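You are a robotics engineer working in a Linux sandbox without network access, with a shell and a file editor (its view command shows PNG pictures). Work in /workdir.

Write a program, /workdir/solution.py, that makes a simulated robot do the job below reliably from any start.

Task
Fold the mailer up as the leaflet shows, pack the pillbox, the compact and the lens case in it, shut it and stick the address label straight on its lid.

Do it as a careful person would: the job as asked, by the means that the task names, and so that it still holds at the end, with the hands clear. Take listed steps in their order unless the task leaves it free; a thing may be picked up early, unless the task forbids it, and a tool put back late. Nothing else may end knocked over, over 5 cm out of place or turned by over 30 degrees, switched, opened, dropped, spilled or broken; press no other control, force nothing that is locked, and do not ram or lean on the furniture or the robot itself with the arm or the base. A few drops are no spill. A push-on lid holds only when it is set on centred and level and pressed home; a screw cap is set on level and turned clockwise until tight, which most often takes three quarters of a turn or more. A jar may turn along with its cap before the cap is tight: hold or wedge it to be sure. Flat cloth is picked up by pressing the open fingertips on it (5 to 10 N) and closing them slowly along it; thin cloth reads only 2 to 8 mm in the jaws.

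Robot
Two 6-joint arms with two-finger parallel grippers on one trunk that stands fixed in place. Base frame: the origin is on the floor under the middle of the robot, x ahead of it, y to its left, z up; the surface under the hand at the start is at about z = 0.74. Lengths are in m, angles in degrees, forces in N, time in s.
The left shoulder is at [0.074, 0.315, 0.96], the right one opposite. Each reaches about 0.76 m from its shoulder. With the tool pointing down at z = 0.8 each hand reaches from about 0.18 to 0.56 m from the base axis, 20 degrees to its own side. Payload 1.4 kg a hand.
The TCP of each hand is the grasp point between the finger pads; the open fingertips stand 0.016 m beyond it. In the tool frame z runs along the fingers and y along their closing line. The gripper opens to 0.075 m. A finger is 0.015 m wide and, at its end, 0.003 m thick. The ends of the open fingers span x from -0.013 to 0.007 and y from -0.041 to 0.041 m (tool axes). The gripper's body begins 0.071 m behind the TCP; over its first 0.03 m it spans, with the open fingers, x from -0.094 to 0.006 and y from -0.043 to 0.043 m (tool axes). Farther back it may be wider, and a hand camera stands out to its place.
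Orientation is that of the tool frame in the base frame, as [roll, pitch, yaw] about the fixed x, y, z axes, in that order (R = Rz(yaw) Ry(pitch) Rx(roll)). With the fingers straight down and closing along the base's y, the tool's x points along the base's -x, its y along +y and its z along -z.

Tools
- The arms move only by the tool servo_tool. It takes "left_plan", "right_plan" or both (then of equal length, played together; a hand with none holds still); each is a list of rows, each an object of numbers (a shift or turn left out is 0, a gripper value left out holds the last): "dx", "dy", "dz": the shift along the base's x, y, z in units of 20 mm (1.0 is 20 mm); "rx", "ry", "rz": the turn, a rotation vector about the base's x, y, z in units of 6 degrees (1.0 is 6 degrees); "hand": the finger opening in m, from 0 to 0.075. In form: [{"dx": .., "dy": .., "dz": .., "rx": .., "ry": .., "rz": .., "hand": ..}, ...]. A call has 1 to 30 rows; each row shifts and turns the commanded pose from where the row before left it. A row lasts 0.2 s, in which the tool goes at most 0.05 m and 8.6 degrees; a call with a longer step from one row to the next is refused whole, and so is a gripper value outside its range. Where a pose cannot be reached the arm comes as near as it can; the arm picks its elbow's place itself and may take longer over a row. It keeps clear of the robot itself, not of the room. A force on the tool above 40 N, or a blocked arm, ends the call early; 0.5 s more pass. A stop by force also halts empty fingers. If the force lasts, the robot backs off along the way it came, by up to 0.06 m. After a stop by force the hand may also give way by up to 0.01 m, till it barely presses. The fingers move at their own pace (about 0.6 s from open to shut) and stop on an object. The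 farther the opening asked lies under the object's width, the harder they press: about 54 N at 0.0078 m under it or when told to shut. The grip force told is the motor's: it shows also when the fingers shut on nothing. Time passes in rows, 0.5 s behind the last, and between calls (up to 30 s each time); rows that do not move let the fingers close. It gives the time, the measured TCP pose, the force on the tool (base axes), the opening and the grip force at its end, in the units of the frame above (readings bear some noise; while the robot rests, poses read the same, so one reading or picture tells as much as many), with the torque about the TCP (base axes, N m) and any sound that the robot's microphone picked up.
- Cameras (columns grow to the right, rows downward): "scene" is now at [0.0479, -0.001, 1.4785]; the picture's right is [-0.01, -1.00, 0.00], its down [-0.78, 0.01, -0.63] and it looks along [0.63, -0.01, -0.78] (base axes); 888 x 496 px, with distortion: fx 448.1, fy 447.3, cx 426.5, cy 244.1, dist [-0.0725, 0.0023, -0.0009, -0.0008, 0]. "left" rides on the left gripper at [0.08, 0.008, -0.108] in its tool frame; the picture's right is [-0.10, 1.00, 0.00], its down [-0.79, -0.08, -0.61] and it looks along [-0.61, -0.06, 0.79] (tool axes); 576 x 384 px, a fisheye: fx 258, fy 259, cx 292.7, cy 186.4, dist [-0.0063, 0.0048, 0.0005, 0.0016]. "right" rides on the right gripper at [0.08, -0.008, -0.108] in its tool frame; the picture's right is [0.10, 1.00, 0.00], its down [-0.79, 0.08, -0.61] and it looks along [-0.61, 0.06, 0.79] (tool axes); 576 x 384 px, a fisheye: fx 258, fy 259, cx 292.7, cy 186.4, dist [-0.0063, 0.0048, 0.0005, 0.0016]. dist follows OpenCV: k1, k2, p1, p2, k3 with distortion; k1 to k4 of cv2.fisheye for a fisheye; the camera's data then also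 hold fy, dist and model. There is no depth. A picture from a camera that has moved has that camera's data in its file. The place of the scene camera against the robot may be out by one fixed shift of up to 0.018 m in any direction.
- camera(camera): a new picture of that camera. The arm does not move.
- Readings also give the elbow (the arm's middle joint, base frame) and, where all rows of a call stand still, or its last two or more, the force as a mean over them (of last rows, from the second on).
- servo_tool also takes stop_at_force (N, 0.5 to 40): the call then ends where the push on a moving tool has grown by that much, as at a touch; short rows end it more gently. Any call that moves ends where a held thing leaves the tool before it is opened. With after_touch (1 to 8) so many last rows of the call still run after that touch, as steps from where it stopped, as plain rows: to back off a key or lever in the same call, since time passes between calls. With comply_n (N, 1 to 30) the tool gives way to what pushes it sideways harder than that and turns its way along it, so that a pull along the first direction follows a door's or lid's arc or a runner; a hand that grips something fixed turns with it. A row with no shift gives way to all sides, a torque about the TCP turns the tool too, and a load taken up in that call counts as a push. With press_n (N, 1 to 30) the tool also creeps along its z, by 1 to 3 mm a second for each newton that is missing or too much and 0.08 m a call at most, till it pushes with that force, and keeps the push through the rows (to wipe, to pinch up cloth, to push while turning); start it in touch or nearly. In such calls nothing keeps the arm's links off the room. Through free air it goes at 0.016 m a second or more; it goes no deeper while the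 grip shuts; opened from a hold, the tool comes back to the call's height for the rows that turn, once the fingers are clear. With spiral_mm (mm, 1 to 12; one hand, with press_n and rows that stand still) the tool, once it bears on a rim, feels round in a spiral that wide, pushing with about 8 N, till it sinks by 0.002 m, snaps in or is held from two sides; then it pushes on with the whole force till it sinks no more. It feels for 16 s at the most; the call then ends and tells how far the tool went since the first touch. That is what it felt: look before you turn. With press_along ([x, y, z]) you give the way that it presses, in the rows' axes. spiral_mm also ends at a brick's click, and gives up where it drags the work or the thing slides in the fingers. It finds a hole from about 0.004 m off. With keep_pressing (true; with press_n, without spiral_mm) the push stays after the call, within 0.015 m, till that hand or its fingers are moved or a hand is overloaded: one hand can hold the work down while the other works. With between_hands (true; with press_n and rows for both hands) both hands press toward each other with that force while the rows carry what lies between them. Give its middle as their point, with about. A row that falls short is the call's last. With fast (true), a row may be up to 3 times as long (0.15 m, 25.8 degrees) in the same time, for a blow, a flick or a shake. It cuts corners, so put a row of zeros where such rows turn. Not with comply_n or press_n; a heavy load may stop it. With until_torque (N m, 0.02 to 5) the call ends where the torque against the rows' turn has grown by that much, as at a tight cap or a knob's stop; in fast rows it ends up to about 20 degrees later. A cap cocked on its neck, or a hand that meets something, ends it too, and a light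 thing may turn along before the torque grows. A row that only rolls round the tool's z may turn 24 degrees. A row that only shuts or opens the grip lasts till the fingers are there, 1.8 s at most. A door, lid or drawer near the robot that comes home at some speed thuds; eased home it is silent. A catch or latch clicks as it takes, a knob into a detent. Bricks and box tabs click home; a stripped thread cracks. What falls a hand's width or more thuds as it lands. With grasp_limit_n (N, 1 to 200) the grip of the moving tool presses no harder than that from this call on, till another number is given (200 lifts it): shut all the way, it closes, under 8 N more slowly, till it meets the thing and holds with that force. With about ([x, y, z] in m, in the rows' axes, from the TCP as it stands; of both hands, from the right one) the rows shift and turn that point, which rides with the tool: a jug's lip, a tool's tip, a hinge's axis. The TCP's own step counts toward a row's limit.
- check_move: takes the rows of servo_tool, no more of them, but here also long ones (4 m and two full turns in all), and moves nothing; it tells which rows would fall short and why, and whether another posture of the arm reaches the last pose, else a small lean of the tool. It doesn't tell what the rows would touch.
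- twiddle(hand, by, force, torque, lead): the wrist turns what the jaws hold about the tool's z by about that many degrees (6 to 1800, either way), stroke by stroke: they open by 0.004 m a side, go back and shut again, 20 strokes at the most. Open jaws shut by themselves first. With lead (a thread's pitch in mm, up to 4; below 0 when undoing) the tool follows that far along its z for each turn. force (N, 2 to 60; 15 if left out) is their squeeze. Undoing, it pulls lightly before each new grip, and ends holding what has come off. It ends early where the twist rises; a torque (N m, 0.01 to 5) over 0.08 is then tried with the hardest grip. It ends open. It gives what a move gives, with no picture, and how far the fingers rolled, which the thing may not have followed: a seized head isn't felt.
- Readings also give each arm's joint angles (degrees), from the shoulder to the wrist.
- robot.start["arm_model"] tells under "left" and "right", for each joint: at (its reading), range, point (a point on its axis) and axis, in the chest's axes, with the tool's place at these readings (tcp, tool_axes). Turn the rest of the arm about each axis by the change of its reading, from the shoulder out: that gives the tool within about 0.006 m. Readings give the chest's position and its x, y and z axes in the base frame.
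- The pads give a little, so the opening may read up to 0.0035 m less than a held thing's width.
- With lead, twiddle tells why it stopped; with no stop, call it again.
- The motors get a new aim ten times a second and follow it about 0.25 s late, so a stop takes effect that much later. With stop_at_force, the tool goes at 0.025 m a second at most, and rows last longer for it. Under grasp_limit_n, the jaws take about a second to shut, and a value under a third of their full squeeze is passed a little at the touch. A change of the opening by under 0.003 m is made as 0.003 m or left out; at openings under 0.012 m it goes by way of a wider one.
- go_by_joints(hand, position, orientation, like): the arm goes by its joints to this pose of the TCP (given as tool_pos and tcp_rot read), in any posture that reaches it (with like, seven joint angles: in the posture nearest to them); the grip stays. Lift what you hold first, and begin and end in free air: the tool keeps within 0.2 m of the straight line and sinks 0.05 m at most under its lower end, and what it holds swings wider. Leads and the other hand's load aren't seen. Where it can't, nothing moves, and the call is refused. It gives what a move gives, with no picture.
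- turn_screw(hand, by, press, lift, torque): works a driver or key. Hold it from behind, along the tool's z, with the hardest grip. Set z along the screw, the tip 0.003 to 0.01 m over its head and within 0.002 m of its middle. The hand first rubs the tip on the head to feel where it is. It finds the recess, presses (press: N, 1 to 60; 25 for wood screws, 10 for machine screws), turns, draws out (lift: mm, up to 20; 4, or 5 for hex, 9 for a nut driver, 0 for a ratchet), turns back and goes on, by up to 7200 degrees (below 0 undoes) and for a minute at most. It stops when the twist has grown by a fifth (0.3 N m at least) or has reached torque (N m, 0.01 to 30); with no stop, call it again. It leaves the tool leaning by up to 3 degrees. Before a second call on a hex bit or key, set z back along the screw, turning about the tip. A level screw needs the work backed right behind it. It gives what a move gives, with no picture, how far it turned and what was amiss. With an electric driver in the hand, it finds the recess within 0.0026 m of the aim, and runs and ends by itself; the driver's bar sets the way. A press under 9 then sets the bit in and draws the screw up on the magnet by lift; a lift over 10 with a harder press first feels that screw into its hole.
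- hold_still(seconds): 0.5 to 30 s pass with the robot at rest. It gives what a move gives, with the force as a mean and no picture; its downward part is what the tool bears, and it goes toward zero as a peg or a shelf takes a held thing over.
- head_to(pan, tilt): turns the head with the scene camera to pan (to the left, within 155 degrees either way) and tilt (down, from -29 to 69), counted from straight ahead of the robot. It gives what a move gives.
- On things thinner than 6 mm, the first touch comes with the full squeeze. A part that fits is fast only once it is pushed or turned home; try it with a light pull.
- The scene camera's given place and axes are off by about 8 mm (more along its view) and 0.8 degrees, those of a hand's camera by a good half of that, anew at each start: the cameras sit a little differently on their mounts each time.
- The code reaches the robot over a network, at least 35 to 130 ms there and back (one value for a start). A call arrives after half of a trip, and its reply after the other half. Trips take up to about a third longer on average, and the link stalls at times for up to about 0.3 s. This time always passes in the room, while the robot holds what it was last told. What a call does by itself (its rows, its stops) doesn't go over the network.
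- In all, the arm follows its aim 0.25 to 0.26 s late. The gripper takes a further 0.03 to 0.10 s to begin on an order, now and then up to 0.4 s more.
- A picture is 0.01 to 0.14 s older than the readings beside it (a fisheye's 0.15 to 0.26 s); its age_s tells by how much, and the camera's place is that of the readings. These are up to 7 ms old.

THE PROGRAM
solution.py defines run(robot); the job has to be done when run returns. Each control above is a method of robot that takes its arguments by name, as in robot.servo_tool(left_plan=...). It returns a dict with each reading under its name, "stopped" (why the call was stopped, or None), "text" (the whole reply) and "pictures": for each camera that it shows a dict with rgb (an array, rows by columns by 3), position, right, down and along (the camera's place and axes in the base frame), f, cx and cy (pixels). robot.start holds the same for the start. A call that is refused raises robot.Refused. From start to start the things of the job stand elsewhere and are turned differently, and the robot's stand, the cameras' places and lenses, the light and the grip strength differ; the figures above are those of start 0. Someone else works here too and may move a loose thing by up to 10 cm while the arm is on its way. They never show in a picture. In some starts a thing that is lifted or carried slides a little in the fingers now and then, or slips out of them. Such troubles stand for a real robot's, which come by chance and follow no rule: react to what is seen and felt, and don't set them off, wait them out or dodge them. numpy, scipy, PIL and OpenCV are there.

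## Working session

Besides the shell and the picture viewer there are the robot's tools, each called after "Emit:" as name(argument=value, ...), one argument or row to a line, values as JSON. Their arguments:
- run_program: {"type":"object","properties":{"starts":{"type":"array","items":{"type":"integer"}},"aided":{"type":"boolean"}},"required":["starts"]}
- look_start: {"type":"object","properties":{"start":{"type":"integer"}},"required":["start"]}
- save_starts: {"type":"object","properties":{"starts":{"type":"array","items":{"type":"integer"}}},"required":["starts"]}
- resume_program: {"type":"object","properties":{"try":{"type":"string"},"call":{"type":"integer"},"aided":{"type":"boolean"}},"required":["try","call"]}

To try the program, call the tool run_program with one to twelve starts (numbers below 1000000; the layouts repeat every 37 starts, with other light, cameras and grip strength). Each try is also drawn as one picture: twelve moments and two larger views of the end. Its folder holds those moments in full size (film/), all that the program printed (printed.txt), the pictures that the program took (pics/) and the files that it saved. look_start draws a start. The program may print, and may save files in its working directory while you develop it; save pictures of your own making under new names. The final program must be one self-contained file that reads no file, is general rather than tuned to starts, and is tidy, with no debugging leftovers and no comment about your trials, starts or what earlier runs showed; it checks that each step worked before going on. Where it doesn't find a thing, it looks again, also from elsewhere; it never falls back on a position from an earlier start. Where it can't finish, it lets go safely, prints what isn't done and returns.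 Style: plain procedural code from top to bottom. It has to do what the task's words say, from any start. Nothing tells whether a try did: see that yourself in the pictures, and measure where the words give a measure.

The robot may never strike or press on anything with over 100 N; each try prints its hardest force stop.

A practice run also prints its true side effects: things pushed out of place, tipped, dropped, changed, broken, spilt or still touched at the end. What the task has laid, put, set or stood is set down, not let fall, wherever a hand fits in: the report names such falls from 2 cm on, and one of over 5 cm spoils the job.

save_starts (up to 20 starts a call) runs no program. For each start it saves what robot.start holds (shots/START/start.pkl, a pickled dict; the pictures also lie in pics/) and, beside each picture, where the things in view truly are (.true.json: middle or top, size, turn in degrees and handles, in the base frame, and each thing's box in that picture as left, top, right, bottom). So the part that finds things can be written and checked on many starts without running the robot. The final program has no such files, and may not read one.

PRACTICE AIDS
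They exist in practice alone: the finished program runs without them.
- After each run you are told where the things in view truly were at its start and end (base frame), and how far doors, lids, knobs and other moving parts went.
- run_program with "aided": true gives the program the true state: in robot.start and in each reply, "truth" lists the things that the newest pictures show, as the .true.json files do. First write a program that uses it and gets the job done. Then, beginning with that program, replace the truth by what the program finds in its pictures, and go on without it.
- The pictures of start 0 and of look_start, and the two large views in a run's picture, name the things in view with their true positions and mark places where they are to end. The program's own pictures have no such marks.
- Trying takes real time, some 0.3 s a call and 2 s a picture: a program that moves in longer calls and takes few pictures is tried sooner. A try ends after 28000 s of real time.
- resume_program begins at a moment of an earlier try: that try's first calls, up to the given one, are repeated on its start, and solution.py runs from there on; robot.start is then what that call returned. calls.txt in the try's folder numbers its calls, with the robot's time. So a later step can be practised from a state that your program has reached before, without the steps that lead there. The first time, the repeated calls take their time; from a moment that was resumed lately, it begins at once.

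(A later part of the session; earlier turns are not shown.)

```bash
cd /workdir && sed -n 800,1280p solution.py
```

```text
    found = evidence(pic, maps, inv(C) @ B, edges())[0]
    return B, angles, found.sum() / (np.count_nonzero(found) + 40) / 0.33


def disc(x, r):
    return [(x + r * math.cos(a), r * math.sin(a)) for a in np.arange(24) * math.pi / 12]


def oblong(x, length, width):
    return [(x + i * length / 2, j * width / 2) for i, j in ((1, 1), (-1, 1), (-1, -1), (1, -1))]


def tints(view):
    """How much each pixel has of each tint; the view's colours are shares of the table's."""
    r, g, b, ink = np.moveaxis(view + np.float32((0.03, 0.03, 0.03, 0)), -1, 0)
    pale, deep = np.clip((b / r - 1.45) / 0.25, 0, 1), np.clip((b / r - 1.65) / 0.3, 0, 1)
    return {'pink': np.clip((np.minimum(r, b) / g - 1) / 0.6, 0, 1), 'green': np.clip((g / np.maximum(r, 0.78 * b) - 1.03) / 0.4, 0, 1),
            'teal': np.clip((g / r - 1.3) / 0.5, 0, 1) * np.clip((g / b - 0.7) / 0.15, 0, 1), 'blue': deep * b / 1.7,
            'slate': deep * np.minimum(b / 0.7, 1), 'pale': pale * np.minimum(b / 1.3, 1), 'ink': pale * np.minimum(ink / 0.1, 2),
            'white': np.minimum(b, 2 * r) / 1.5, 'cool': np.clip(b / r, 1.35, 2)}


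# For each thing: the height of its top, and how far either way it may be turned.
STANDS = {'pillbox': (0.018, 90), 'compact': (0.017, 0), 'lens case': (0.017, 180), 'board': (0.01, 90), 'label': (0.075, 90)}
TWO_CAPS = [('green', disc(0.016, 0.0135), 0.009, 1), ('white', disc(-0.016, 0.0135), 0.012, 0.5)]
# How things look: the least score to trust, and the parts of the top, each as (tint, outline, how far down the tint
# goes, how much it counts against the part when seen beside it).
LOOKS = {'pillbox': (0.72, [('blue', oblong(0, 0.098, 0.032), 0.018, 0.5)]),
         'pillbox close by': (0.35, [('pale', oblong(0, 0.098, 0.032), 0.018, 0.3), ('ink', oblong(0, 0.094, 0.01), 0, 1)]),
         'pillbox in the mailer': (0.28, [('slate', oblong(0, 0.098, 0.032), 0.018, 1)]),
         'compact': (0.22, [('pink', disc(0, 0.027), 0.015, 1)]),
         'lens case': (0.45, TWO_CAPS),
         'lens case close by': (0.3, TWO_CAPS),
         'lens case in the mailer': (0.3, [('teal', *TWO_CAPS[0][1:]), TWO_CAPS[1]]),
         'board': (0.35, [('slate', oblong(0, 0.126, 0.246), 0, 0.5)]),
         'label': (0.35, [('white', oblong(0, 0.09, 0.06), 0, 1), ('slate', oblong(0.072, 0.045, 0.11), 0, 0)]),
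         'label on the lid': (0.06, [('cool', oblong(0, 0.09, 0.06), 0, 1), ('ink', oblong(0, 0.08, 0.05), 0, 1)])}


def plan_view(pic, C, x, y, z):
    """The picture laid on the level z over the grid of x and y: its colours in shares of the table's, and its thin dark strokes."""
    grid = np.stack(np.broadcast_arrays(x[:, None], y, z), -1)
    rgb = pic['rgb'].astype(np.float32)
    r, g, b = np.moveaxis(rgb, -1, 0) + 1
    wood = (r > 1.12 * g) & (g > 1.25 * b) & (r > 0.35 * np.percentile(r, 95))
    table = np.median(rgb[wood], 0) if wood.mean() > 0.03 else np.percentile(r, 70) * np.array([1, 0.78, 0.52])
    level = cv2.GaussianBlur(g + b, (0, 0), 0.6)
    ink = cv2.GaussianBlur(1 - level / cv2.morphologyEx(level, cv2.MORPH_CLOSE, np.ones((5, 5))), (0, 0), 0.8)
    return sample(np.dstack([rgb / table, ink]).astype(np.float32), project(pic, C, grid))


def match(pic, C, parts, z, middle, reach, step, turns):
    """The pose within reach of middle at which the parts of a top, on the level z, fit best, and its score."""
    half = int((max(np.linalg.norm(part[1], axis=1).max() for part in parts) + 0.03) / step)
    line = np.arange(-half - int(reach / step), half + int(reach / step) + 1) * step
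    tint = tints(plan_view(pic, C, middle[0] + line, middle[1] + line, z))
    slant = np.clip((C[:2, 3] - middle) / (C[2, 3] - z), -2, 2)

    def area(points):
        corners = cv2.convexHull(np.round((points[:, ::-1] / step + half) * 16).astype(np.int32))
        return cv2.fillPoly(np.zeros((2 * half + 1,) * 2, np.uint8), [corners], 255, cv2.LINE_AA, 4).astype(np.float32)

    def mean(colour, mask):
        return cv2.matchTemplate(tint[colour], mask / mask.sum(), cv2.TM_CCORR)

    best = (None, -9)
    for turn in turns:
        R, score = rz(math.radians(turn)), 1
        for colour, outline, depth, against in parts:
            top = np.array(outline) @ R[:2, :2].T
            whole = np.r_[top, top + depth * slant]
            beside = np.maximum(*(mean(colour, area(np.r_[whole, whole + side * R[:2, 1]]) - area(whole)) for side in (0.006, -0.006)))
            within = 0.85 * mean(colour, area(top)) + 0.15 * mean(colour, area(whole))
            score = score * np.maximum(within - against * beside, 0) ** (1 / len(parts))
        i, j = np.unravel_index(score.argmax(), score.shape)
        if score[i, j] > best[1]:
            best = frame(R, (middle[0] + line[half + i], middle[1] + line[half + j], z)), float(score[i, j])
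    return best


def find(pic, C, name, base, middle, reach, how='', yaw=None):
    """Pose of the top of a thing that stands on the level base, and how sure that is (1 is sure enough).
    With a yaw, the thing is known to be turned about so."""
    (height, turn), (least, parts) = STANDS[name], LOOKS.get(name + how, LOOKS[name])
    turns = np.arange(-turn, turn + 1, 6) if yaw is None or not turn else yaw + np.arange(-6, 7, 6)
    T, _ = match(pic, C, parts, base + height, middle, reach, 0.003, turns)
    turns = yaw_of(T) + (np.arange(-6, 6.1, 0.5) if turn else np.zeros(1))
    T, score = match(pic, C, parts, base + height, T[:2, 3], 0.008, 0.001, turns)
    return T, score / least


def outside(points, T, length, breadth):
    """How far the nearest of the points is from an oblong; below 0 if inside."""
    d = np.abs(apply(inv(T), points)[..., :2]) - (length / 2, breadth / 2)
    return np.min(np.linalg.norm(np.maximum(d, 0), axis=-1) + np.minimum(d.max(-1), 0))


def locate(pic, C, name, middle, reach, how='', yaw=None):
    """Find a thing; a small one may stand on the board or on the table."""
    if name not in ('board', 'label'):
        T, sure = find(pic, C, name, TABLE + STANDS['board'][0], middle, reach, how, yaw)
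        if outside(T[:3, 3], S['board'], 0.13, 0.25) < 0:
            return T, sure
        middle, reach = T[:2, 3], 0.02
    return find(pic, C, name, TABLE, middle, reach, how, yaw)


FLOOR = TABLE + CARD / 2
SURVEY = (((0.0, 0.03, 0.08), 150, 10, 0), ((-0.03, 0.02, 0.07), 80, 13, -21), ((0.02, 0.0, 0.07), 130, 35, 0),
          ((-0.06, -0.03, 0.07), 220, 5, 14), ((0.03, 0.07, 0.07), 180, 0, 25), ((-0.07, 0.03, 0.08), 130, -3, -9),
          ((0.0, 0.06, 0.09), 200, 30, 25))


def mirror(hand, T):
    """What is a pose for the left hand, as the same pose for this hand on its own side."""
    m = np.array([1, SIDE[hand], 1, 1])
    return T * m * m[:, None]


def find_blank():
    """A scene picture, and the flat blank's pose in that camera's axes."""
    for tilt in (56, 50, 63):
        S['reply'] = S['robot'].head_to(pan=0, tilt=tilt)
        pic = picture('scene')
        C = cam_pose(pic)
        maps = edge_maps(pic, arms_in(pic, C))
        B = search_card(pic, C, maps, frame(None, (0.44, -0.04, FLOOR)), {}, 0.3, 88)
        X, count = fit_blank(pic, inv(C) @ fit_card(pic, C, maps, B, {}, {})[0], (8, 6, 4, 3, 3))
        if count > 300:
            return pic, X
    raise Failed('the flat mailer is not to be seen')


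def survey(hand, B):
    """Pictures of the blank from this hand in several postures."""
    base = np.array([0.06, 0.3 * SIDE[hand], FLOOR])
    middle = base + unit(B[:3, 3] - base) * min(np.linalg.norm(B[:3, 3] - base), 0.49)
    above = moved(mirror(hand, pose((-0.04, 0.08, 0.15), 150)), *middle)
    move(0.2, **{hand: (above, WIDE)})
    views = []
    for key in SURVEY:
        T = moved(mirror(hand, pose(*key)), *middle)
        if reach_margin(hand, [blend(wanted(hand), T, s) for s in (0.25, 0.5, 0.75, 1)]) > 0.05:
            move(rest=2, **{hand: T})
            settle(hand, within=0.002, tries=1)
            views.append(dict(hand=hand, pic=picture(hand), q=motor_angles(hand), way=S[hand]['way'].copy()))
    move(0.2, **{hand: above})
    park(hand)
    return views


def fit_views(views, B):
    """Find the blank in the hands' pictures and calibrate the arms on them."""
    tips = {}
    for hand in SIDE:
        found = [(v['pic'], t) for v in views if v['hand'] == hand for t in [find_tips(v['pic'])] if t is not None]
        if found:
            tips[hand] = found[0][0], np.median([t for _, t in found], 0)
    starts = [planar(x, y) for x in (0, -0.018, 0.018) for y in (0, -0.018, 0.018)]
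    for _ in range(3):
        for v in views:
            H = S[v['hand']]
            X = inv(fk(v['hand'], v['q'] + H['offset'] - H['play'] * v['way']) @ H['eye']) @ B
            v['X'], v['count'] = max((fit_blank(v['pic'], X @ start) for start in starts), key=lambda fit: fit[1])
        good = [v for v in views if v['count'] > 110]
        B, misfit = calibrate(good, tips, B)
        starts = starts[:1]
    return B, misfit < 1.6 and all(sum(v['hand'] == hand for v in good) > 3 and hand in tips for hand in SIDE)


def get_bearings():
    """Find the blank, and on it learn where the hands and all cameras truly are."""
    park('left', 'right')
    pic, X = find_blank()
    for _ in range(3):
        before = cam_pose(pic) @ X
        B = up(planar(*before[:2, 3], yaw_of(before)), FLOOR)
        views = survey('left', B) + survey('right', B)
        pic, X = find_blank()
        shift = inv(before) @ cam_pose(pic) @ X
        if np.linalg.norm(shift[:2, 3]) > 0.004 or abs(yaw_of(shift)) > 1:
            continue
        B, good = fit_views(views, B)
        if good:
            S.update(box=B, scene=B @ inv(X), angles={})
            return
    raise Failed('the arms could not be calibrated on the blank')


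def sight(guesses, free, wide=False):
    """From a new scene picture: the mailer's pose, its angles after the likeliest guess, and how well they fit."""
    pic, C = picture('scene'), S['scene']
    maps = edge_maps(pic, arms_in(pic, C))
    fits = []
    for guess in guesses:
        angles = {**S['angles'], **guess}
        near = fit_card(pic, C, maps, S['box'], angles, free)
        far = fit_card(pic, C, maps, search_card(pic, C, maps, S['box'], angles, *((0.3, 88) if wide else (0.12, 32))), angles, free)
        fits.append(far if far[2] > max(near[2] + 0.06, 0.32) else near)
    best = max(fits, key=lambda fit: fit[2])
    return best


def look(*guesses, free=None, wide=False):
    """Update the mailer's pose, and those of its angles that are free within a range."""
    for wide in (wide, True):
        B, angles, fit = sight(guesses or [{}], free or {}, wide)
        if fit > 0.22:
            S.update(box=B, angles=angles)
            return
    raise Failed('the mailer is not to be seen')


def has_moved():
    """Whether the mailer is plainly seen to lie elsewhere than it did; the arms may hide much of it."""
    B, _, fit = sight([{}], {})
    off = inv(S['box']) @ B
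    if fit > 0.32 and (np.linalg.norm(off[:2, 3]) > 0.006 or abs(yaw_of(off)) > 2.5):
        S['box'] = B
        return True
    return False


def spot(hand, *names):
    """Find things on the hand's side of the table with the scene camera, or else with that hand's camera."""
    names = list(names)
    for y in (None, 0.38, 0.2):
        if y is not None:
            move(0.18, **{hand: (mirror(hand, pose((0.33, y, 0.93), 180, 38)), WIDE)})
        pic, C = (picture('scene'), S['scene']) if y is None else (picture(hand), eye_of(hand))
        for name in names[:]:
            middle, reach = ((0.46, 0.22), 0.4) if name in PACKING else ((0.46, 0.38 * SIDE[hand]), 0.3)
            T, sure = locate(pic, C, name, middle, reach, '' if y is None else ' close by')
            if sure > 1:
                S[name] = T
                names.remove(name)
            elif name == 'board':
                break
        if not names:
            return
    raise Failed('the %s is not to be seen' % names[0])


def find_stands():
    spot('left', 'board')
    spot('right', 'label')
    park('left', 'right')


OTHER = {'left': 'right', 'right': 'left'}
WALL = 0.063
# A flap that is pried off the table: its crease (x across it, toward the floor), which way round the hand stands
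# to it, and the hand's pitch.
FRONT = planar(-0.0565, 0.04), -1, 38
INNER = planar(0, 0.158, -90), 1, 27
ON_FLAT_TUCK = pose((0.243, 0.055, 0.002), 110, 40)


def in_base(hand, key, B):
    """A key is a pose or (pose, opening, push) in the axes B, as the left hand would play it."""
    T, grip, push = (key + (None,) * 2)[:3] if isinstance(key, tuple) else (key, None, None)
    if push is not None:
        s = SIDE[hand]
        push = ((wrench(push) * (1, s, 1, s, 1, s)).reshape(2, 3) @ B[:3, :3].T).ravel()
    return None if T is None else B @ mirror(hand, T), grip, push


def play(hand, keys, speed=0.06, rest=1, **options):
    """Lead the hand through keys in the mailer's axes."""
    move(speed, rest, options, **{hand: [in_base(hand, key, S['box']) for key in keys]})


def strain(hand, keys, speed=0.06, gain=0.7):
    """Play keys under load, a call each, making up for what the hand falls short by."""
    for key in keys:
        play(hand, [key], speed)
        make_up(hand, gain)


def approach(hand, keys):
    play(hand, keys, 0.15)
    settle(hand)


def local(hand):
    return mirror(hand, inv(S['box']) @ where(hand))


def panel(name, **angles):
    """Frame of a panel, of the left one where there are two, at these angles."""
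    def full(part):
        return part if part in PANELS else 'left ' + part.replace('_', ' ')
    return panel_frames({full(part): a for part, a in angles.items()})[full(name)]


def hold(hand, T, force=18, high=0.08):
    """Press the shut fingertips on the card."""
    approach(hand, [(up(T, high), 0.0), up(T, 0.016)])
    play(hand, [T, (None, None, (0, 0, -force))], 0.03)


def lift_off(hand, high=0.09):
    unload(hand)
    move(**{hand: [up(wanted(hand), 0.01), up(wanted(hand), high)]})


def jaws(flap, x, z, roll=0, y=0):
    """The hand across a flap's crease, with the point y of its closing line at x and z."""
    crease, way, pitch = flap
    return crease @ pose((x, 0, z), -90 * way, pitch, way * roll, (0.005, -way * y, 0))


def pry(hand, flap, strokes):
    """One fingertip holds the card down at the crease, while the other presses on the flap's edge and rolls it up."""
    crease, way, _ = flap
    inward, x = crease[:3, 0], 0.0075
    for stroke in range(strokes):
        play(hand, [jaws(flap, x, 0.01, 2, WIDE / 2)], 0.12)
        settle(hand, tries=3)
        play(hand, [jaws(flap, x, 0.002, 2, WIDE / 2)], 0.02)
        play(hand, [(None, None, 1.5 * inward + (0, 0, -10)), (None, None, 3 * inward + (0, 0, -22))], rest=2)
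        stay(hand, 1, 0.042, grasp_limit_n=13)
        gap = width(hand)
        x = apply(inv(crease) @ local(hand), (0.005, -way * gap / 2, 0))[0]
        play(hand, [(jaws(flap, x, 0.002, roll, gap / 2), None, inward + (0, 0, -22)) for roll in (-5, -15, -28, -36, -43)], rest=6)
        play(hand, [(jaws(flap, x, 0.002, -43, WIDE / 2), WIDE, (0, 0, -10))], 0.12, grasp_limit_n=200)
        x = 0.004
        play(hand, [(jaws(flap, x, 0.008, -38, WIDE / 2), None, NO_PUSH), jaws(flap, x, 0.011, -20, WIDE / 2)], 0.12)
    play(hand, [jaws(flap, x, 0.1, -5, WIDE / 2)], 0.15)


def pry_up(hand, flap, name, enough):
    """Pry at a flat flap until it stays up by enough degrees to be gripped."""
    for _ in range(5):
        if S['angles'].get(name, 0) >= enough:
            return
        play(hand, [(jaws(flap, 0.0075, 0.1, 2, WIDE / 2), WIDE), jaws(flap, 0.0075, 0.04, 2, WIDE / 2)], 0.15)
        if flap is FRONT and has_moved():
            lift_off(hand)
            raise Failed('the mailer was moved')
        pry(hand, flap, 2 if S['angles'].get(name, 0) < 12 else 1)
        park(hand)
        look({name: 28}, free={name: (-3, 60)})
    if S['angles'][name] < enough - 6:
        raise Failed('a flap would not come up')


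def take(hand, flap, angle, slack=0.0, push=NO_PUSH):
    """Shut the jaws on a slanting flap, raising it upright as they shut. Where it holds them apart, lean back with it."""
    deep = min(0.026, WALL * math.sin(math.radians(angle)) - 0.002)
    keys = []
    for a in np.radians(np.linspace(min(angle, 80), 90, 7)):
        gap = min(deep / math.tan(a) + CARD / math.sin(a) + slack, WIDE - 0.004) * (a < 1.57)
        keys.append((jaws(flap, -WALL * math.cos(a) - 0.0015, WALL * math.sin(a) - deep, 0, -gap / 2), gap, push))
    T, gap, _ = keys[0]
    T, gap = moved(T, *flap[0][:3, 0] * -0.003), min(gap + 0.012, WIDE)
    approach(hand, [(up(T, 0.08), gap), up(T, 0.004)])
    play(hand, keys, 0.05, 3)
    if width(hand) > 0.0026:
        play(hand, [(jaws(flap, (deep - WALL) * 0.28 - 0.0015, (WALL - deep) * 0.96, 16), None, np.divide(push, 2))], rest=3)
    clamp(hand, 'a flap')


def room(points):
    """How far the points are from the board, and from the feeder."""
    return outside(points, S['board'], 0.13, 0.25), outside(points, S['label'] @ planar(0.025, 0), 0.145, 0.12)


def work_place():
    """The y at which the mailer and the hands have most room between the board and the feeder."""
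    def merit(y):
        fingers = room(np.array([(0.42 + x, y + side, 0) for x in (-0.02, 0.02) for side in (-0.235, 0.235)]))[0]
        hands = room(np.array([(0.42 + x, y + side, 0) for x in np.arange(-0.1, 0.11, 0.02) for side in (-0.26, 0.26)]))[1]
        return min(*room(RIM + (0.42, y, 0)), fingers, hands, 0.03) - 0.2 * abs(y)
    return max(np.arange(-0.07, 0.071, 0.005), key=merit)


def turning_place(hand, grasp, y):
    """The place near y at which both hands reach to turn the floor over."""
    def merit(place):
        B = up(planar(*place), FLOOR)
        reach = min(reach_margin(hand, [B @ mirror(hand, lift_key(grasp, a, 97 - a)[0]) for a in (120, 143)]),
                    reach_margin(OTHER[hand], [B @ mirror(OTHER[hand], up(ON_FLAT_TUCK, 0.03))]))
        return min(*room(apply(B, RIM)), 0.02) + min(reach - 0.1, 0) - 0.05 * math.hypot(place[0] - 0.365, place[1] - y)
    return max(itertools.product((0.365, 0.35, 0.335), np.arange(-0.07, 0.071, 0.01)), key=merit)


def on_blank(hand, B):
    """The fingertips on the hand's side of the flat blank, with the hand leaning toward its arm."""
    p = apply(B, (0.03, 0.17 * SIDE[hand], 0.002))
    x, y = (0.17, 0.3 * SIDE[hand]) - p[:2]
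    return pose(p, math.degrees(math.atan2(y, x)), np.clip(125 * (math.hypot(x, y) - 0.21), 5, 40))


def drag_path(x, y):
    """The first stretch of a way that takes the blank to a place, square to the robot, clear of other things and within reach."""
    start, end = np.array([*S['box'][:2, 3], yaw_of(S['box'])]), np.array([x, y, 0])
    farthest = max(apply(S['box'], RIM)[:, 0].max(), 0.71)

    def path(shares):
        via = start + (end - start) * shares
        return [up(planar(*p), FLOOR) for p in [*np.linspace(start, via, 6)[1:], *np.linspace(via, end, 6)[1:]]]

    def merit(shares):
        points = np.concatenate([apply(B, RIM[::3]) for B in path(shares)])
        reach = min(reach_margin(hand, [on_blank(hand, B) for B in path(shares)]) for hand in SIDE)
        return min(*room(points), farthest + 0.015 - points[:, 0].max(), 0.015, reach - 0.05) - 0.002 * np.ptp(shares)
    way, sides = path(max(itertools.product((0.5, 0, 1), repeat=3), key=merit)), ((0, 0.17, 0), (0, -0.17, 0))
    return way[:1] + [B for B in way[1:] if np.abs(apply(B, sides) - apply(S['box'], sides)).max() < 0.11]


def lies_at(x, y, within, square=5):
    return math.hypot(*S['box'][:2, 3] - (x, y)) < within and abs(yaw_of(S['box'])) < square


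def drag(path, force=6):
    """Drag the blank through poses with the fingertips of both hands. They lead against the table's friction:
    by a push, but by a distance where they go away from the shoulder, since a push would lift them there."""
    poses = {hand: [on_blank(hand, B) for B in [S['box']] + path] for hand in SIDE}
    move(0.15, **{hand: [(up(P[0], 0.1), 0.0), up(P[0], 0.016)] for hand, P in poses.items()})
    settle(*SIDE, tries=2)
    keys = {hand: [P[0], (None, None, (0, 0, -force))] for hand, P in poses.items()}
    move(0.03, **keys)
    for hand, P in poses.items():
        keys[hand] = []
        for A, B in zip(P, P[1:]):
            step, out = (B - A)[:3, 3], unit(np.r_[B[:2, 3] - (0.074, 0.315 * SIDE[hand]), 0])
            way = step / max(np.linalg.norm(step), 0.002)
            away = out * max(way @ out, 0)
            keys[hand].append((moved(B, *0.03 * away), None, force * (0.45 * (way - away) - (0, 0, 1))))
    move(0.06, **keys)
    move(0.08, **{hand: [(P[-1], None, (0, 0, -force / 2)), (up(P[-1], 0.01), None, NO_PUSH), up(P[-1], 0.1)] for hand, P in poses.items()})
    park(*SIDE)
    S['box'] = path[-1]
    look(wide=True)


def lay_square():
    """Bring the blank roughly square before the robot."""
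    S['place'] = 0.42, work_place()
    goal = 0.41, S['place'][1]
    for _ in range(6):
        if lies_at(*goal, 0.022, 9):
            return
        drag(drag_path(*goal))
    if not lies_at(*goal, 0.05, 20):
        raise Failed('the blank does not lie square')


def front_hand():
    """The hand that best reaches the front wall where the blank lies."""
    def merit(hand):
        return reach_margin(hand, [S['box'] @ mirror(hand, jaws(FRONT, 0.005, z, roll, WIDE / 2)) for z, roll in ((0.1, 2), (0, 2), (0, -43))])
    return max(SIDE, key=merit)


def grasp_on_front(hand):
    """The hand's pose on the front wall, as it would be on the flat blank."""
    T = local(hand)
    angle = math.degrees(math.atan2(T[0, 1], T[2, 1]))
    look({'front': angle})
    x, y, _ = (inv(panel('front', front=angle)) @ local(hand))[:3, 3]
    if width(hand) < 0.0008 or not -0.112 < x < -0.07 or abs(y) > 0.075:
        raise Failed('the front wall has slipped from the fingers')
    return pose((x, y, 0), 90, FRONT[2], -90)


def lift_key(grasp, floor, front, lift=0, twist=0, along=0):
    """The front wall in the hand, at an angle to the floor, which is itself tilted up about the back crease."""
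    tilt = planar(0.0565, 0) @ frame(ry(math.radians(floor))) @ planar(-0.0565, 0)
    T = tilt @ panel('front', front=front) @ grasp
    force = tilt[:3, :3] @ (along, 0, lift)
    return T, None, np.r_[force, np.cross(apply(tilt, (-0.0565, 0.02, 0)) - apply(T, (0, 0, -TIP)), force) + (0, twist, 0)]


def slide(hand, grasp, x, y):
    """Slide the mailer along the table by its front wall. Gives the grasp as it is then."""
    unload(hand)
    play(hand, [lift_key(grasp, 0, 78)], rest=0)
    S['box'] = up(planar(x, y), FLOOR)
    play(hand, [lift_key(grasp, 0, 78)], 0.08)
```

```bash
cd /workdir && sed -n 1280,1700p solution.py
```

```text
    play(hand, [lift_key(grasp, 0, 78)], 0.08)
    settle(hand, tries=2)
    return grasp_on_front(hand)


def fold_back():
    """Crease the back wall: one hand holds the lid down, the other turns the floor up and over by the front wall."""
    hand = front_hand()
    other, y = OTHER[hand], S['place'][1]
    pry_up(hand, FRONT, 'front', 30)
    take(hand, FRONT, S['angles']['front'], push=(0, 0, -2.5, 0, 0.2, 0))
    grasp = grasp_on_front(hand)
    grasp = slide(hand, grasp, *turning_place(hand, grasp, y))

    def keys(*rows):
        return [lift_key(grasp, *row) for row in rows]

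    if S['angles'].get('back', 0) < 25:
        hold(other, pose((0.092, 0.05, 0.002), 80, 42))
        play(hand, keys((5, 72, 1), (20, 58, 2, -0.1), (40, 42, 2.7, -0.15), (60, 28, 3, -0.17), (74, 20, 3.2, -0.17)), 0.07, 4)
        play(hand, keys((55, 35, 1.5, -0.1), (36, 50, 0, 0, 2)), 0.08)
        lift_off(other, 0.02)
    else:
        play(hand, keys((20, 62), (S['angles']['back'], 50, 0, 0, 2)), 0.08)
        play(other, [(pose((0.2, 0.25, 0.06), 110, 40), 0.0)], 0.15)
    hold(other, ON_FLAT_TUCK, 15, 0.02)
    strain(hand, keys((55, 40, 2, -0.08, 4), (76, 22, 3.2, -0.15, 5), (100, -6, 4, -0.2, 5), (120, -26, 4.2, -0.22, 4),
                      *[(143, -46, 4.5, -0.22, 4)] * 3))
    wait(4)
    unload(hand)
    play(hand, keys((120, -26, 2, -0.15, 3), (100, -6, 1, -0.1, 2), (80, 18, 0, -0.05, 1)), 0.08)
    lift_off(other, 0.02)
    play(other, [pose((0.2, 0.25, 0.04), 110, 40), pose((0.0, 0.32, 0.15), 140, 10)], 0.15)
    park(other)
    play(hand, keys((50, 45), (25, 62), (0, 78)), 0.08)
    look({'back': 65, 'front': 78}, free={'back': (20, 95)})
    grasp = slide(hand, grasp_on_front(hand), *S['place'])
    strain(hand, keys((0, 100, -2.5, 0.22), (0, 122, -2.5, 0.22)))
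    unload(hand)
    play(hand, keys((0, 100), (0, 80)) + [(None, 0.04)], rest=3)
    lift_off(hand)
    park(hand)
    look({'front': 68}, free={'back': (20, 95), 'front': (35, 100)})
    if S['angles']['back'] < 48:
        raise Failed('the back wall does not stay up')


def put_back():
    """Where the mailer has strayed from the work place, slide it back by its front wall."""
    if lies_at(*S['place'], 0.018):
        return
    hand = 'left' if S['box'][1, 3] > 0 else 'right'
    T = lift_key(pose((-0.1, 0.04, 0), 90, FRONT[2], -90), 0, min(S['angles']['front'], 88))[0]
    approach(hand, [(moved(T, -0.02, 0, 0.09), 0.03), up(T, 0.035)])
    play(hand, [T])
    clamp(hand, 'the front wall')
    S['box'] = up(planar(*S['place']), FLOOR)
    play(hand, [T], 0.08)
    settle(hand, tries=2)
    stay(hand, 3, 0.03)
    play(hand, [up(T, 0.035), moved(T, -0.02, 0, 0.09)], 0.12)
    park(hand)
    look()


def fold_front(hand='right'):
    """Press the front wall over onto the floor, so that it springs back to upright."""
    def key(angle, force):
        a = math.radians(min(180 - angle, max(22, 165 - angle)))
        return (pose(apply(panel('front', front=angle), (-0.0985, 0.04, -0.002)), 90, 36, 0, (0.005, -0.015, 0)), 0.03,
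                (force * math.sin(a), 0, -force * math.cos(a)))

    hold(OTHER[hand], pose((0.028, 0.055, 0.002), 90, 32), 20)
    edge = -0.0565 - WALL * max(math.cos(math.radians(S['angles']['front'])), 0.05)
    T = pose((edge - 0.009, 0.04, 0.04), 90, 36, 0, (0.005, -0.015, 0))
    approach(hand, [(up(T, 0.07), 0.03), T])
    play(hand, [key(90, 1), key(110, 3), key(130, 5), key(142, 8)], 0.05)
    for row in ((150, 13), (158, 17), (164, 19)):
        play(hand, [key(*row)], 0.03, 6)
    wait(3)
    play(hand, [key(angle, 0) for angle in (150, 120, 95, 80)], 0.12)
    lift_off(hand, 0.06)
    lift_off(OTHER[hand])
    park('left', 'right')
    ears = [hand + ' front ear' for hand in SIDE]
    look({'front': 93, **dict.fromkeys(ears, -42)}, free={'front': (72, 115), 'back': (40, 95), **dict.fromkeys(ears, (-65, 15))})
    if S['angles']['front'] < 82:
        raise Failed('the front wall does not stay up')


def ear_keys(which, wall):
    """The way to an ear, the push that bends it far in, and the way back."""
    def at(ear, along, heading, pitch, roll, force=0.0, out=0.034):
        F = panel(which + '_ear', **{which: wall, which + '_ear': ear})
        p = apply(F, ((0.0565 + along) * (1 if which == 'back' else -1), 0.085 + out, -0.006))
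        return pose(p, -heading, pitch, roll, (0.002, 0, 0)), 0.0, F[:3, 2] * force

    if which == 'front':
        to = [(pose((-0.118, 0.116, 0.1), -125, 0, 16), 0.0), pose((-0.118, 0.116, 0.014), -115, 0, 16)]
        push = ((0, 0.014, 115, 0, 26, 0.5), (45, 0.013, 140, 0, 25, 1), (90, 0.014, 170, 8, 26, 1.4),
                (120, 0.015, 185, 6, 24, 1.6), (140, 0.014, 185, 2, 20, 1.7), (162, 0.013, 185, 0, 15, 1.8))
        back = ((135, 0.016, 185, 4, 20), (110, 0.018, 180, 8, 20), (72, 0.03, 175, 12, 20))
    else:
        to = [(pose((0.1, 0.18, 0.11), 180, 15, 45), 0.0), pose((0.105, 0.145, 0.06), 180, 7, 45), pose((0.09, 0.128, 0.012), 180, 2, 45)]
        push = ((0, 0.016, 180, 0, 45, 0.5, 0.041), (25, 0.014, 180, 5, 42, 1, 0.04), (55, 0.012, 180, 18, 35, 1.1, 0.038),
                (90, 0.012, 180, 30, 22, 1.2), (120, 0.012, 180, 38, 20, 1.3), (140, 0.012, 180, 40, 20, 1.5),
                (162, 0.012, 180, 42, 15, 1.7))
        back = ((135, 0.012, 180, 40, 20), (110, 0.012, 180, 38, 20), (72, 0.025, 180, 30, 25))
    return to, [at(*row) for row in push], [at(*row) for row in back]


def fold_ears(hand):
    """Bend both ears of one side in, while the other hand holds the floor down."""
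    ears = {which: '%s %s ear' % (hand, which) for which in ('back', 'front')}
    put_back()
    hold(OTHER[hand], pose((0.005, 0.035, 0.002), 180, 15, 15), 18, 0.11)
    for which, name in ears.items():
        if S['angles'].get(name, 0) < 70:
            to, push, back = ear_keys(which, min(90, S['angles'][which]))
            approach(hand, to)
            for key in push:
                strain(hand, [key], gain=0.6)
            stay(hand, 8)
            unload(hand)
            play(hand, back + [up(back[-1][0], 0.1)], 0.12)
    lift_off(OTHER[hand], 0.11)
    park('left', 'right')
    look(dict.fromkeys(ears.values(), 88), free={**dict.fromkeys(ears.values(), (-50, 120)), 'back': (40, 95), 'front': (72, 110)})
    if min(S['angles'][name] for name in ears.values()) < 70:
        raise Failed('an ear does not stay in')


def span(P, Q, heading, pitch):
    """The pose and the opening that put the fingertips at P (the tool's -y) and Q."""
    y, x = unit(Q - P), pose((0, 0, 0), heading)[:3, 0]
    x = unit(x - y * (x @ y))
    R = np.c_[x, y, np.cross(x, y)] @ ry(-math.radians(pitch))
    return frame(R, (P + Q) / 2 - R @ (0.005, 0, 0)), np.linalg.norm(Q - P)


def on_ear(wall, grip=0.0, force=0, ear=90):
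    return pose(apply(panel('back_ear', back=wall, back_ear=ear), (0.0825, 0.119, 0)), 180, wall - 55), grip, (0, 0, -force)


def on_side(z, grip=None, force=0, twist=0, inward=0, x=0.041):
    """The jaws astride the double side wall; the gripper's body bears on the strip along its top, and a twist
    about that strip takes the inner wall's foot outward."""
    T, F = pose((x, 0.0845, z), 180, 49), np.array((0, -inward, -force))
    strip = frame(None, (0, 0.0845, WALL))
    T = strip @ frame(rx(0.06 * twist)) @ inv(strip) @ T
    return T, grip, np.r_[F, np.cross(T[:3, :3] @ (0.006, 0, -0.071), F) + (twist, 0, 0)]


def raise_side(hand):
    """Take the inner wall and crease the outer one by it."""
    def key(outer, slant, force):
        F = panel('inner', outer=outer, inner=slant - outer) @ inv(panel('inner', inner=90))
        return F @ jaws(INNER, 0, WALL - 0.026), None, panel('outer', outer=outer)[:3, 2] * force

    if S['angles'].get(hand + ' outer', 0) > 25:
        return
    take(hand, INNER, S['angles'][hand + ' inner'], 0.012)
    play(hand, [key(15, 92, 2.5), key(35, 94, 2.5), key(60, 96, 2), key(87, 98, 2), key(70, 97, 0.5), key(52, 95, 0)], rest=2)
    stay(hand, 3, 0.04)
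    lift_off(hand, 0.045)


def roll_side(hand):
    """With a fingertip on each wall, roll the inner one over the ears."""
    def start(outer, top, inner, roll, grip, force, out):
        F = panel('inner', outer=outer, top=top, inner=inner)
        return pose(apply(F, (0.036, 0.158 + out, -0.003)), 180, 47, roll, (0.005, -grip / 2, 0)), grip, F[:3, 2] * force

    def vee(outer, top, inner, on_inner, on_outer, force=2.5):
        F, G = panel('inner', outer=outer, top=top, inner=inner), panel('outer', outer=outer)
        T, grip = span(apply(F, (0.036, 0.158 + on_inner, -0.0015)), apply(G, (0.036, 0.088 + on_outer, -0.0015)), 180, 47)
        return T, grip, F[:3, 2] * 2.5 + G[:3, 2] * force

    T = pose((0.036, 0.165, 0.085), 180, 47, 38, (0.005, -0.03, 0))
    approach(hand, [(moved(T, -0.02, 0, 0.04), 0.06), T])
    play(hand, [start(66, 2, 50, 42, 0.06, 2, 0.035), start(74, 5, 68, 46, 0.056, 2.7, 0.033),
                vee(88, 9, 78, 0.033, 0.043, 1.5), vee(91, 10, 100, 0.035, 0.038), vee(90, 10, 120, 0.036, 0.036),
                vee(90, 10, 140, 0.036, 0.036), on_side(0.028, 0.017, 2, x=0.033), on_side(0.021, 0.014, 4, x=0.031)], 0.05, 2)
    if abs(local(hand)[1, 3] - 0.0845) > 0.015:
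        raise Failed('the %s side wall would not roll over' % hand)
    play(hand, [on_side(0.013, None, 13, x=0.033)], 0.015, 5)


def narrow(hand, asked):
    """Bring the jaws just as close as the double wall is thick, without gripping it. Gives the opening last asked."""
    for _ in range(5):
        stay(hand, 3, 0.015)
        stay(hand, 4, asked)
        if S['reply'][hand + '_grip_force'] > 8 and width(hand) < 0.0104:
            asked += 0.0003
        elif width(hand) > 0.0103:
            asked = max(asked - 0.0003, 0.0092)
        else:
            break
    return asked


def seat_side(hand, clicks):
    """Press on the strip until the tabs have clicked into the floor, then press them right home."""
    def press(force, twist, rest):
        play(hand, [on_side(0.013, None, 5, twist), on_side(0.011, None, force, twist, force / 5)], 0.01, rest)

    asked = 0.0099
    for _ in range(6):
        if S['heard'] > clicks:
            break
        play(hand, [on_side(0.014, None, 3), (on_side(0.022)[0], 0.015, NO_PUSH)], 0.02, 2)
        asked = narrow(hand, asked)
        play(hand, [on_side(0.015, None, 3)], 0.02)
        for force, twist in ((14, 0.1), (20, 0.3), (24, 0.1)):
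            if S['heard'] == clicks and S['reply'][hand + '_grip_force'] < 15:
                press(force, twist, 6)
    play(hand, [on_side(0.013, None, 4)], 0.01, 2)
    stay(hand, 3, 0.022)
    press(23, 0, 8)
    press(26, 0, 8)
    play(hand, [on_side(0.013, None, 4), on_side(0.023, None, 0)], 0.02, 2)
    stay(hand, 3, 0.045)
    play(hand, [moved(on_side(0.024)[0], -0.02, 0, 0.08)], 0.08)


def fold_side(hand):
    clicks = S['heard']
    raise_side(hand)
    roll_side(hand)
    seat_side(hand, clicks)


def lock_side(hand, fold):
    """Fold a side wall in, unless it is locked already, and see that it stands by itself."""
    outer, top, inner, *ears = [hand + part for part in (' outer', ' top', ' inner', ' front ear', ' back ear')]
    if S['angles'].get(outer, 0) < 80:
        fold(hand)
        park('left', 'right')
    upright = dict.fromkeys([outer, top, inner, *ears, 'back', 'front'], 90)
    look(upright, {outer: 50, top: 38, inner: 72}, {outer: 30, top: 2, inner: 66}, free={outer: (0, 93), 'back': (55, 93), 'lid': (-15, 10)})
    if S['angles'][outer] < 78:
        raise Failed('the %s side wall has not locked' % hand)
    S['angles'].update(upright, lid=0)


def fold_first_side(hand):
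    """The other hand holds the back wall upright by its own ear, and the mailer down with it."""
    other = OTHER[hand]
    put_back()
    key = on_ear(S['angles']['back'] + 2, 0.03, 0, S['angles'][other + ' back ear'])
    approach(other, [(moved(key[0], -0.03, 0, 0.07), 0.03), key])
    clamp(other, 'an ear')
    play(other, [on_ear(75, force=2), on_ear(87, force=6), on_ear(90.5, force=12)], 0.05, 3)
    look({'back': 90, other + ' back ear': 90})
    fold_side(hand)
    play(other, [on_ear(90)], 0.03, 3)
    stay(other, 3, 0.025)
    play(other, [moved(on_ear(90)[0], -0.03, 0, 0.08)], 0.12)


def fold_second_side(hand):
    """The other hand holds the mailer by the side wall that is locked."""
    other, T = OTHER[hand], pose((0.03, 0.0845, 0.028), 180, 42)
    put_back()
    approach(other, [(moved(T, -0.02, 0, 0.09), 0.035), up(T, 0.02)])
    play(other, [T])
    stay(other, 3, 0.0, grasp_limit_n=25)
    if not 0.007 < width(other) < 0.013:
        raise Failed('the side wall was missed')
    play(other, [(None, None, (0, 0, -10))])
    look()
    fold_side(hand)
    relax(other, 0.03)
    lift_off(other)


# For each thing: its length and width, its place in the mailer, and the hand's heading there with its roll on
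# the way in and at the floor.
PACKING = {'pillbox': (0.098, 0.032, (0.022, 0.0), 90, -16, -16), 'compact': (0.056, 0.056, (-0.008, 0.03), 180, -6, -6),
           'lens case': (0.062, 0.03, (-0.012, -0.031), 90, -10, -2)}
PADS = (0.002, 0, 0)


def in_mailer(T):
    return outside(T[:3, 3], S['box'], 0.113, 0.16) < 0


def best_grip(name, T, others):
    """The hand's pose on a thing, the breadth that it takes, its pitch, and whether it can go into the mailer so.
    Its camera keeps clear of the lid, and its fingers of the others, each an oblong as (pose, length, breadth)."""
    length, breadth = PACKING[name][:2]
    base = T[2, 3] - STANDS[name][0]
    turns = {'pillbox': (0, 180), 'lens case': (0, 90, 180, 270), 'compact': range(0, 360, 15)}[name]
    found = []
    for turn, pitch, roll in itertools.product(turns, (26, 20, 32, 38, 42), (0, 4, -4, 8, -8, 13, -13)):
        lengthwise = name == 'lens case' and turn % 180 > 0
        size = length if lengthwise else breadth
        half = min(size + 0.024, WIDE) / 2
        G = pose((*T[:2, 3], base + 0.0045 + 0.7 * half * abs(math.sin(math.radians(roll)))), yaw_of(T) + turn, pitch, roll, PADS)
        fingers = apply(G, list(itertools.product((-0.012, 0.007), (-half - 0.008, half + 0.008), (0,))))
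        from_lid = outside(apply(G, (0.085, 0, -0.125)), S['box'] @ planar(0.0565, 0), 0.07, 0.34)
        free = min(0.01, from_lid, *(outside(fingers, *other) for other in others))
        direct = pitch <= 32 and abs(roll) <= 4 and not lengthwise
        cost = abs(pitch - 26) / 12 + abs(roll) / 6 + 2 * (not direct) - 200 * free + abs((yaw_of(T) + turn) % 360 - 170) / 150
        if reach_margin('left', [G, up(G, 0.06)]) > 0.04:
            found.append((cost, G, size, pitch, direct))
    if not found:
        raise Failed('the %s is out of reach' % name)
    return min(found, key=lambda grip: grip[0])[1:]


def holding(size):
    return size - 0.007 < width('left') < size + 0.005


def pick_up(name, T, others):
    """Take a thing with the left hand, and turn the hand away from the lid's wing. Gives the grip's figures."""
    G, size, _, _ = best_grip(name, T, others)
    opening = min(size + 0.024, WIDE)
    over = max((moved(G, -back, 0, 0.13) for back in (0, 0.03, 0.06)), key=lambda P: min(reach_margin('left', [P]), 0.1))
    move(0.18, left=[(over, opening), up(G, 0.05)])
    settle('left', within=0.002, tries=2)
    seen, sure = locate(picture('left'), eye_of('left'), name, T[:2, 3], 0.03, ' close by', yaw_of(T))
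    if sure < 1 or np.linalg.norm(seen[:2, 3] - T[:2, 3]) > 0.025:
        raise Failed('the %s was moved' % name)
    G, size, pitch, direct = best_grip(name, seen, others)
    move(left=[(up(G, 0.05), min(size + 0.024, WIDE)), up(G, 0.022)])
    settle('left')
    move(0.05, left=G)
    stay('left', 2, 0.0, grasp_limit_n=15)
    if not holding(size):
        raise Failed('the %s was missed' % name)
    S['load'] = inv(G) @ up(seen, -STANDS[name][0])
    x, y, _ = local('left')[:3, 3]
    move(0.1, left=[up(G, 0.04), S['box'] @ pose((0.75 * x, max(y, 0.18 + 0.45 * x), 0.052), 160, pitch, 0, PADS)])
    return size, pitch, direct


def let_go(opening):
    """Press what the left hand holds lightly on what is under it, and open."""
    move(0.04, left=(wanted('left'), None, (0, 0, -2)))
    move(rest=2, options=dict(grasp_limit_n=200), left=(None, min(opening, WIDE), NO_PUSH))
    S['load'] = None


def set_aside():
    """Set what the left hand holds down on the table beside the mailer, lying as it is easiest to take."""
    def grip(turn):
        return S['box'] @ frame(rz(math.radians(turn)), (-0.02, 0.17, TABLE - FLOOR)) @ inv(S['load'])

    G = min((grip(turn) for turn in (0, 180)), key=lambda G: abs(yaw_of(G) % 360 - 135))
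    move(0.1, left=[up(G, 0.045), up(G, 0.02)])
    settle('left')
    move(0.04, left=G)
    let_go(width('left') + 0.016)
    lift_off('left')


def put_in(name, size, pitch):
    length, _, (x, y), heading, roll_in, roll = PACKING[name]
    tilt = math.radians(max(pitch - 28, 0))

    def at(z, roll, x=x, y=y):
        return pose((x, y, 0.0065 + z + length / 2 * tilt), heading, min(pitch, 28), roll, PADS)

    def carry(*keys):
        play('left', keys, 0.1)
        if not holding(size):
            S['load'] = None
            raise Failed('the %s has slipped from the fingers' % name)

    beside = pose((-0.03, 0.175, 0.05), 160, pitch, 0, PADS)
    carry(beside)
    if has_moved():
        carry(beside)
    carry(pose((-0.03, 0.16, 0.088), 150, pitch, 0, PADS), at(0.08, roll_in), at(0.05, roll_in))
    carry(at(0.02, (roll_in + roll) / 2))
    settle('left')
    for slack in (0.006, 0.011, 0.016):
        play('left', [at(0, roll)], 0.04)
        let_go(size + slack)
        play('left', [at(0.02, (roll_in + roll) / 2), at(0.045, roll_in)], 0.1, 2)
        stay('left', 2, 0.0, grasp_limit_n=15)
        if width('left') < 0.005:
            break
    else:
        raise Failed('the %s stays in the fingers' % name)
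    if name == 'pillbox':
        play('left', [at(0.035, 0, -0.024), at(0.002, 0, -0.024), at(0.002, -4, -0.004), (at(0.002, -16, 0.018), None, (1, 0, 0)),
                      (at(0.014, -5, 0.0), None, NO_PUSH), at(0.045, 0, 0.0)])
    play('left', [up(local('left'), 0.055), pose((-0.04, 0.17, 0.13), 140, 20)], 0.12, grasp_limit_n=200)


def pack(name):
    """Put a thing into the mailer. One that can only be taken awkwardly is first set down nearer."""
    for _ in range(4):
        park('left')
        look(free={'lid': (-15, 15)})
        put_back()
        T, sure = find(picture('scene'), S['scene'], name, TABLE + CARD, S['box'][:2, 3], 0.06, ' in the mailer')
        if sure > 1 and in_mailer(T):
            return
        later = list(PACKING)[list(PACKING).index(name) + 1:]
        spot('left', 'board', name, *later)
        if in_mailer(S[name]):
            return
        size, pitch, direct = pick_up(name, S[name], [(S['box'], 0.14, 0.21)] + [(S[other], *PACKING[other][:2]) for other in later])
        if direct:
            put_in(name, size, pitch)
        else:
            set_aside()
    raise Failed('the %s is not in the mailer' % name)


def on_tuck(tuck=8, force=0, twist=0, lid=0):
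    """The hand on the upright tuck flap, pressing the mailer down through the lid and twisting the flap."""
    F = panel('tuck', back=90, lid=lid, tuck=tuck)
    T = F @ inv(panel('tuck', back=90)) @ pose((0.0565, 0.03, 0.2015), 90, 40, 0, PADS)
    push = np.array((3 * twist, 0, -force))
    return T, None, np.r_[push, np.cross(apply(F, (0.229, 0.03, 0)) - apply(T, (0, 0, -TIP)), push) - (0, twist, 0)]
```

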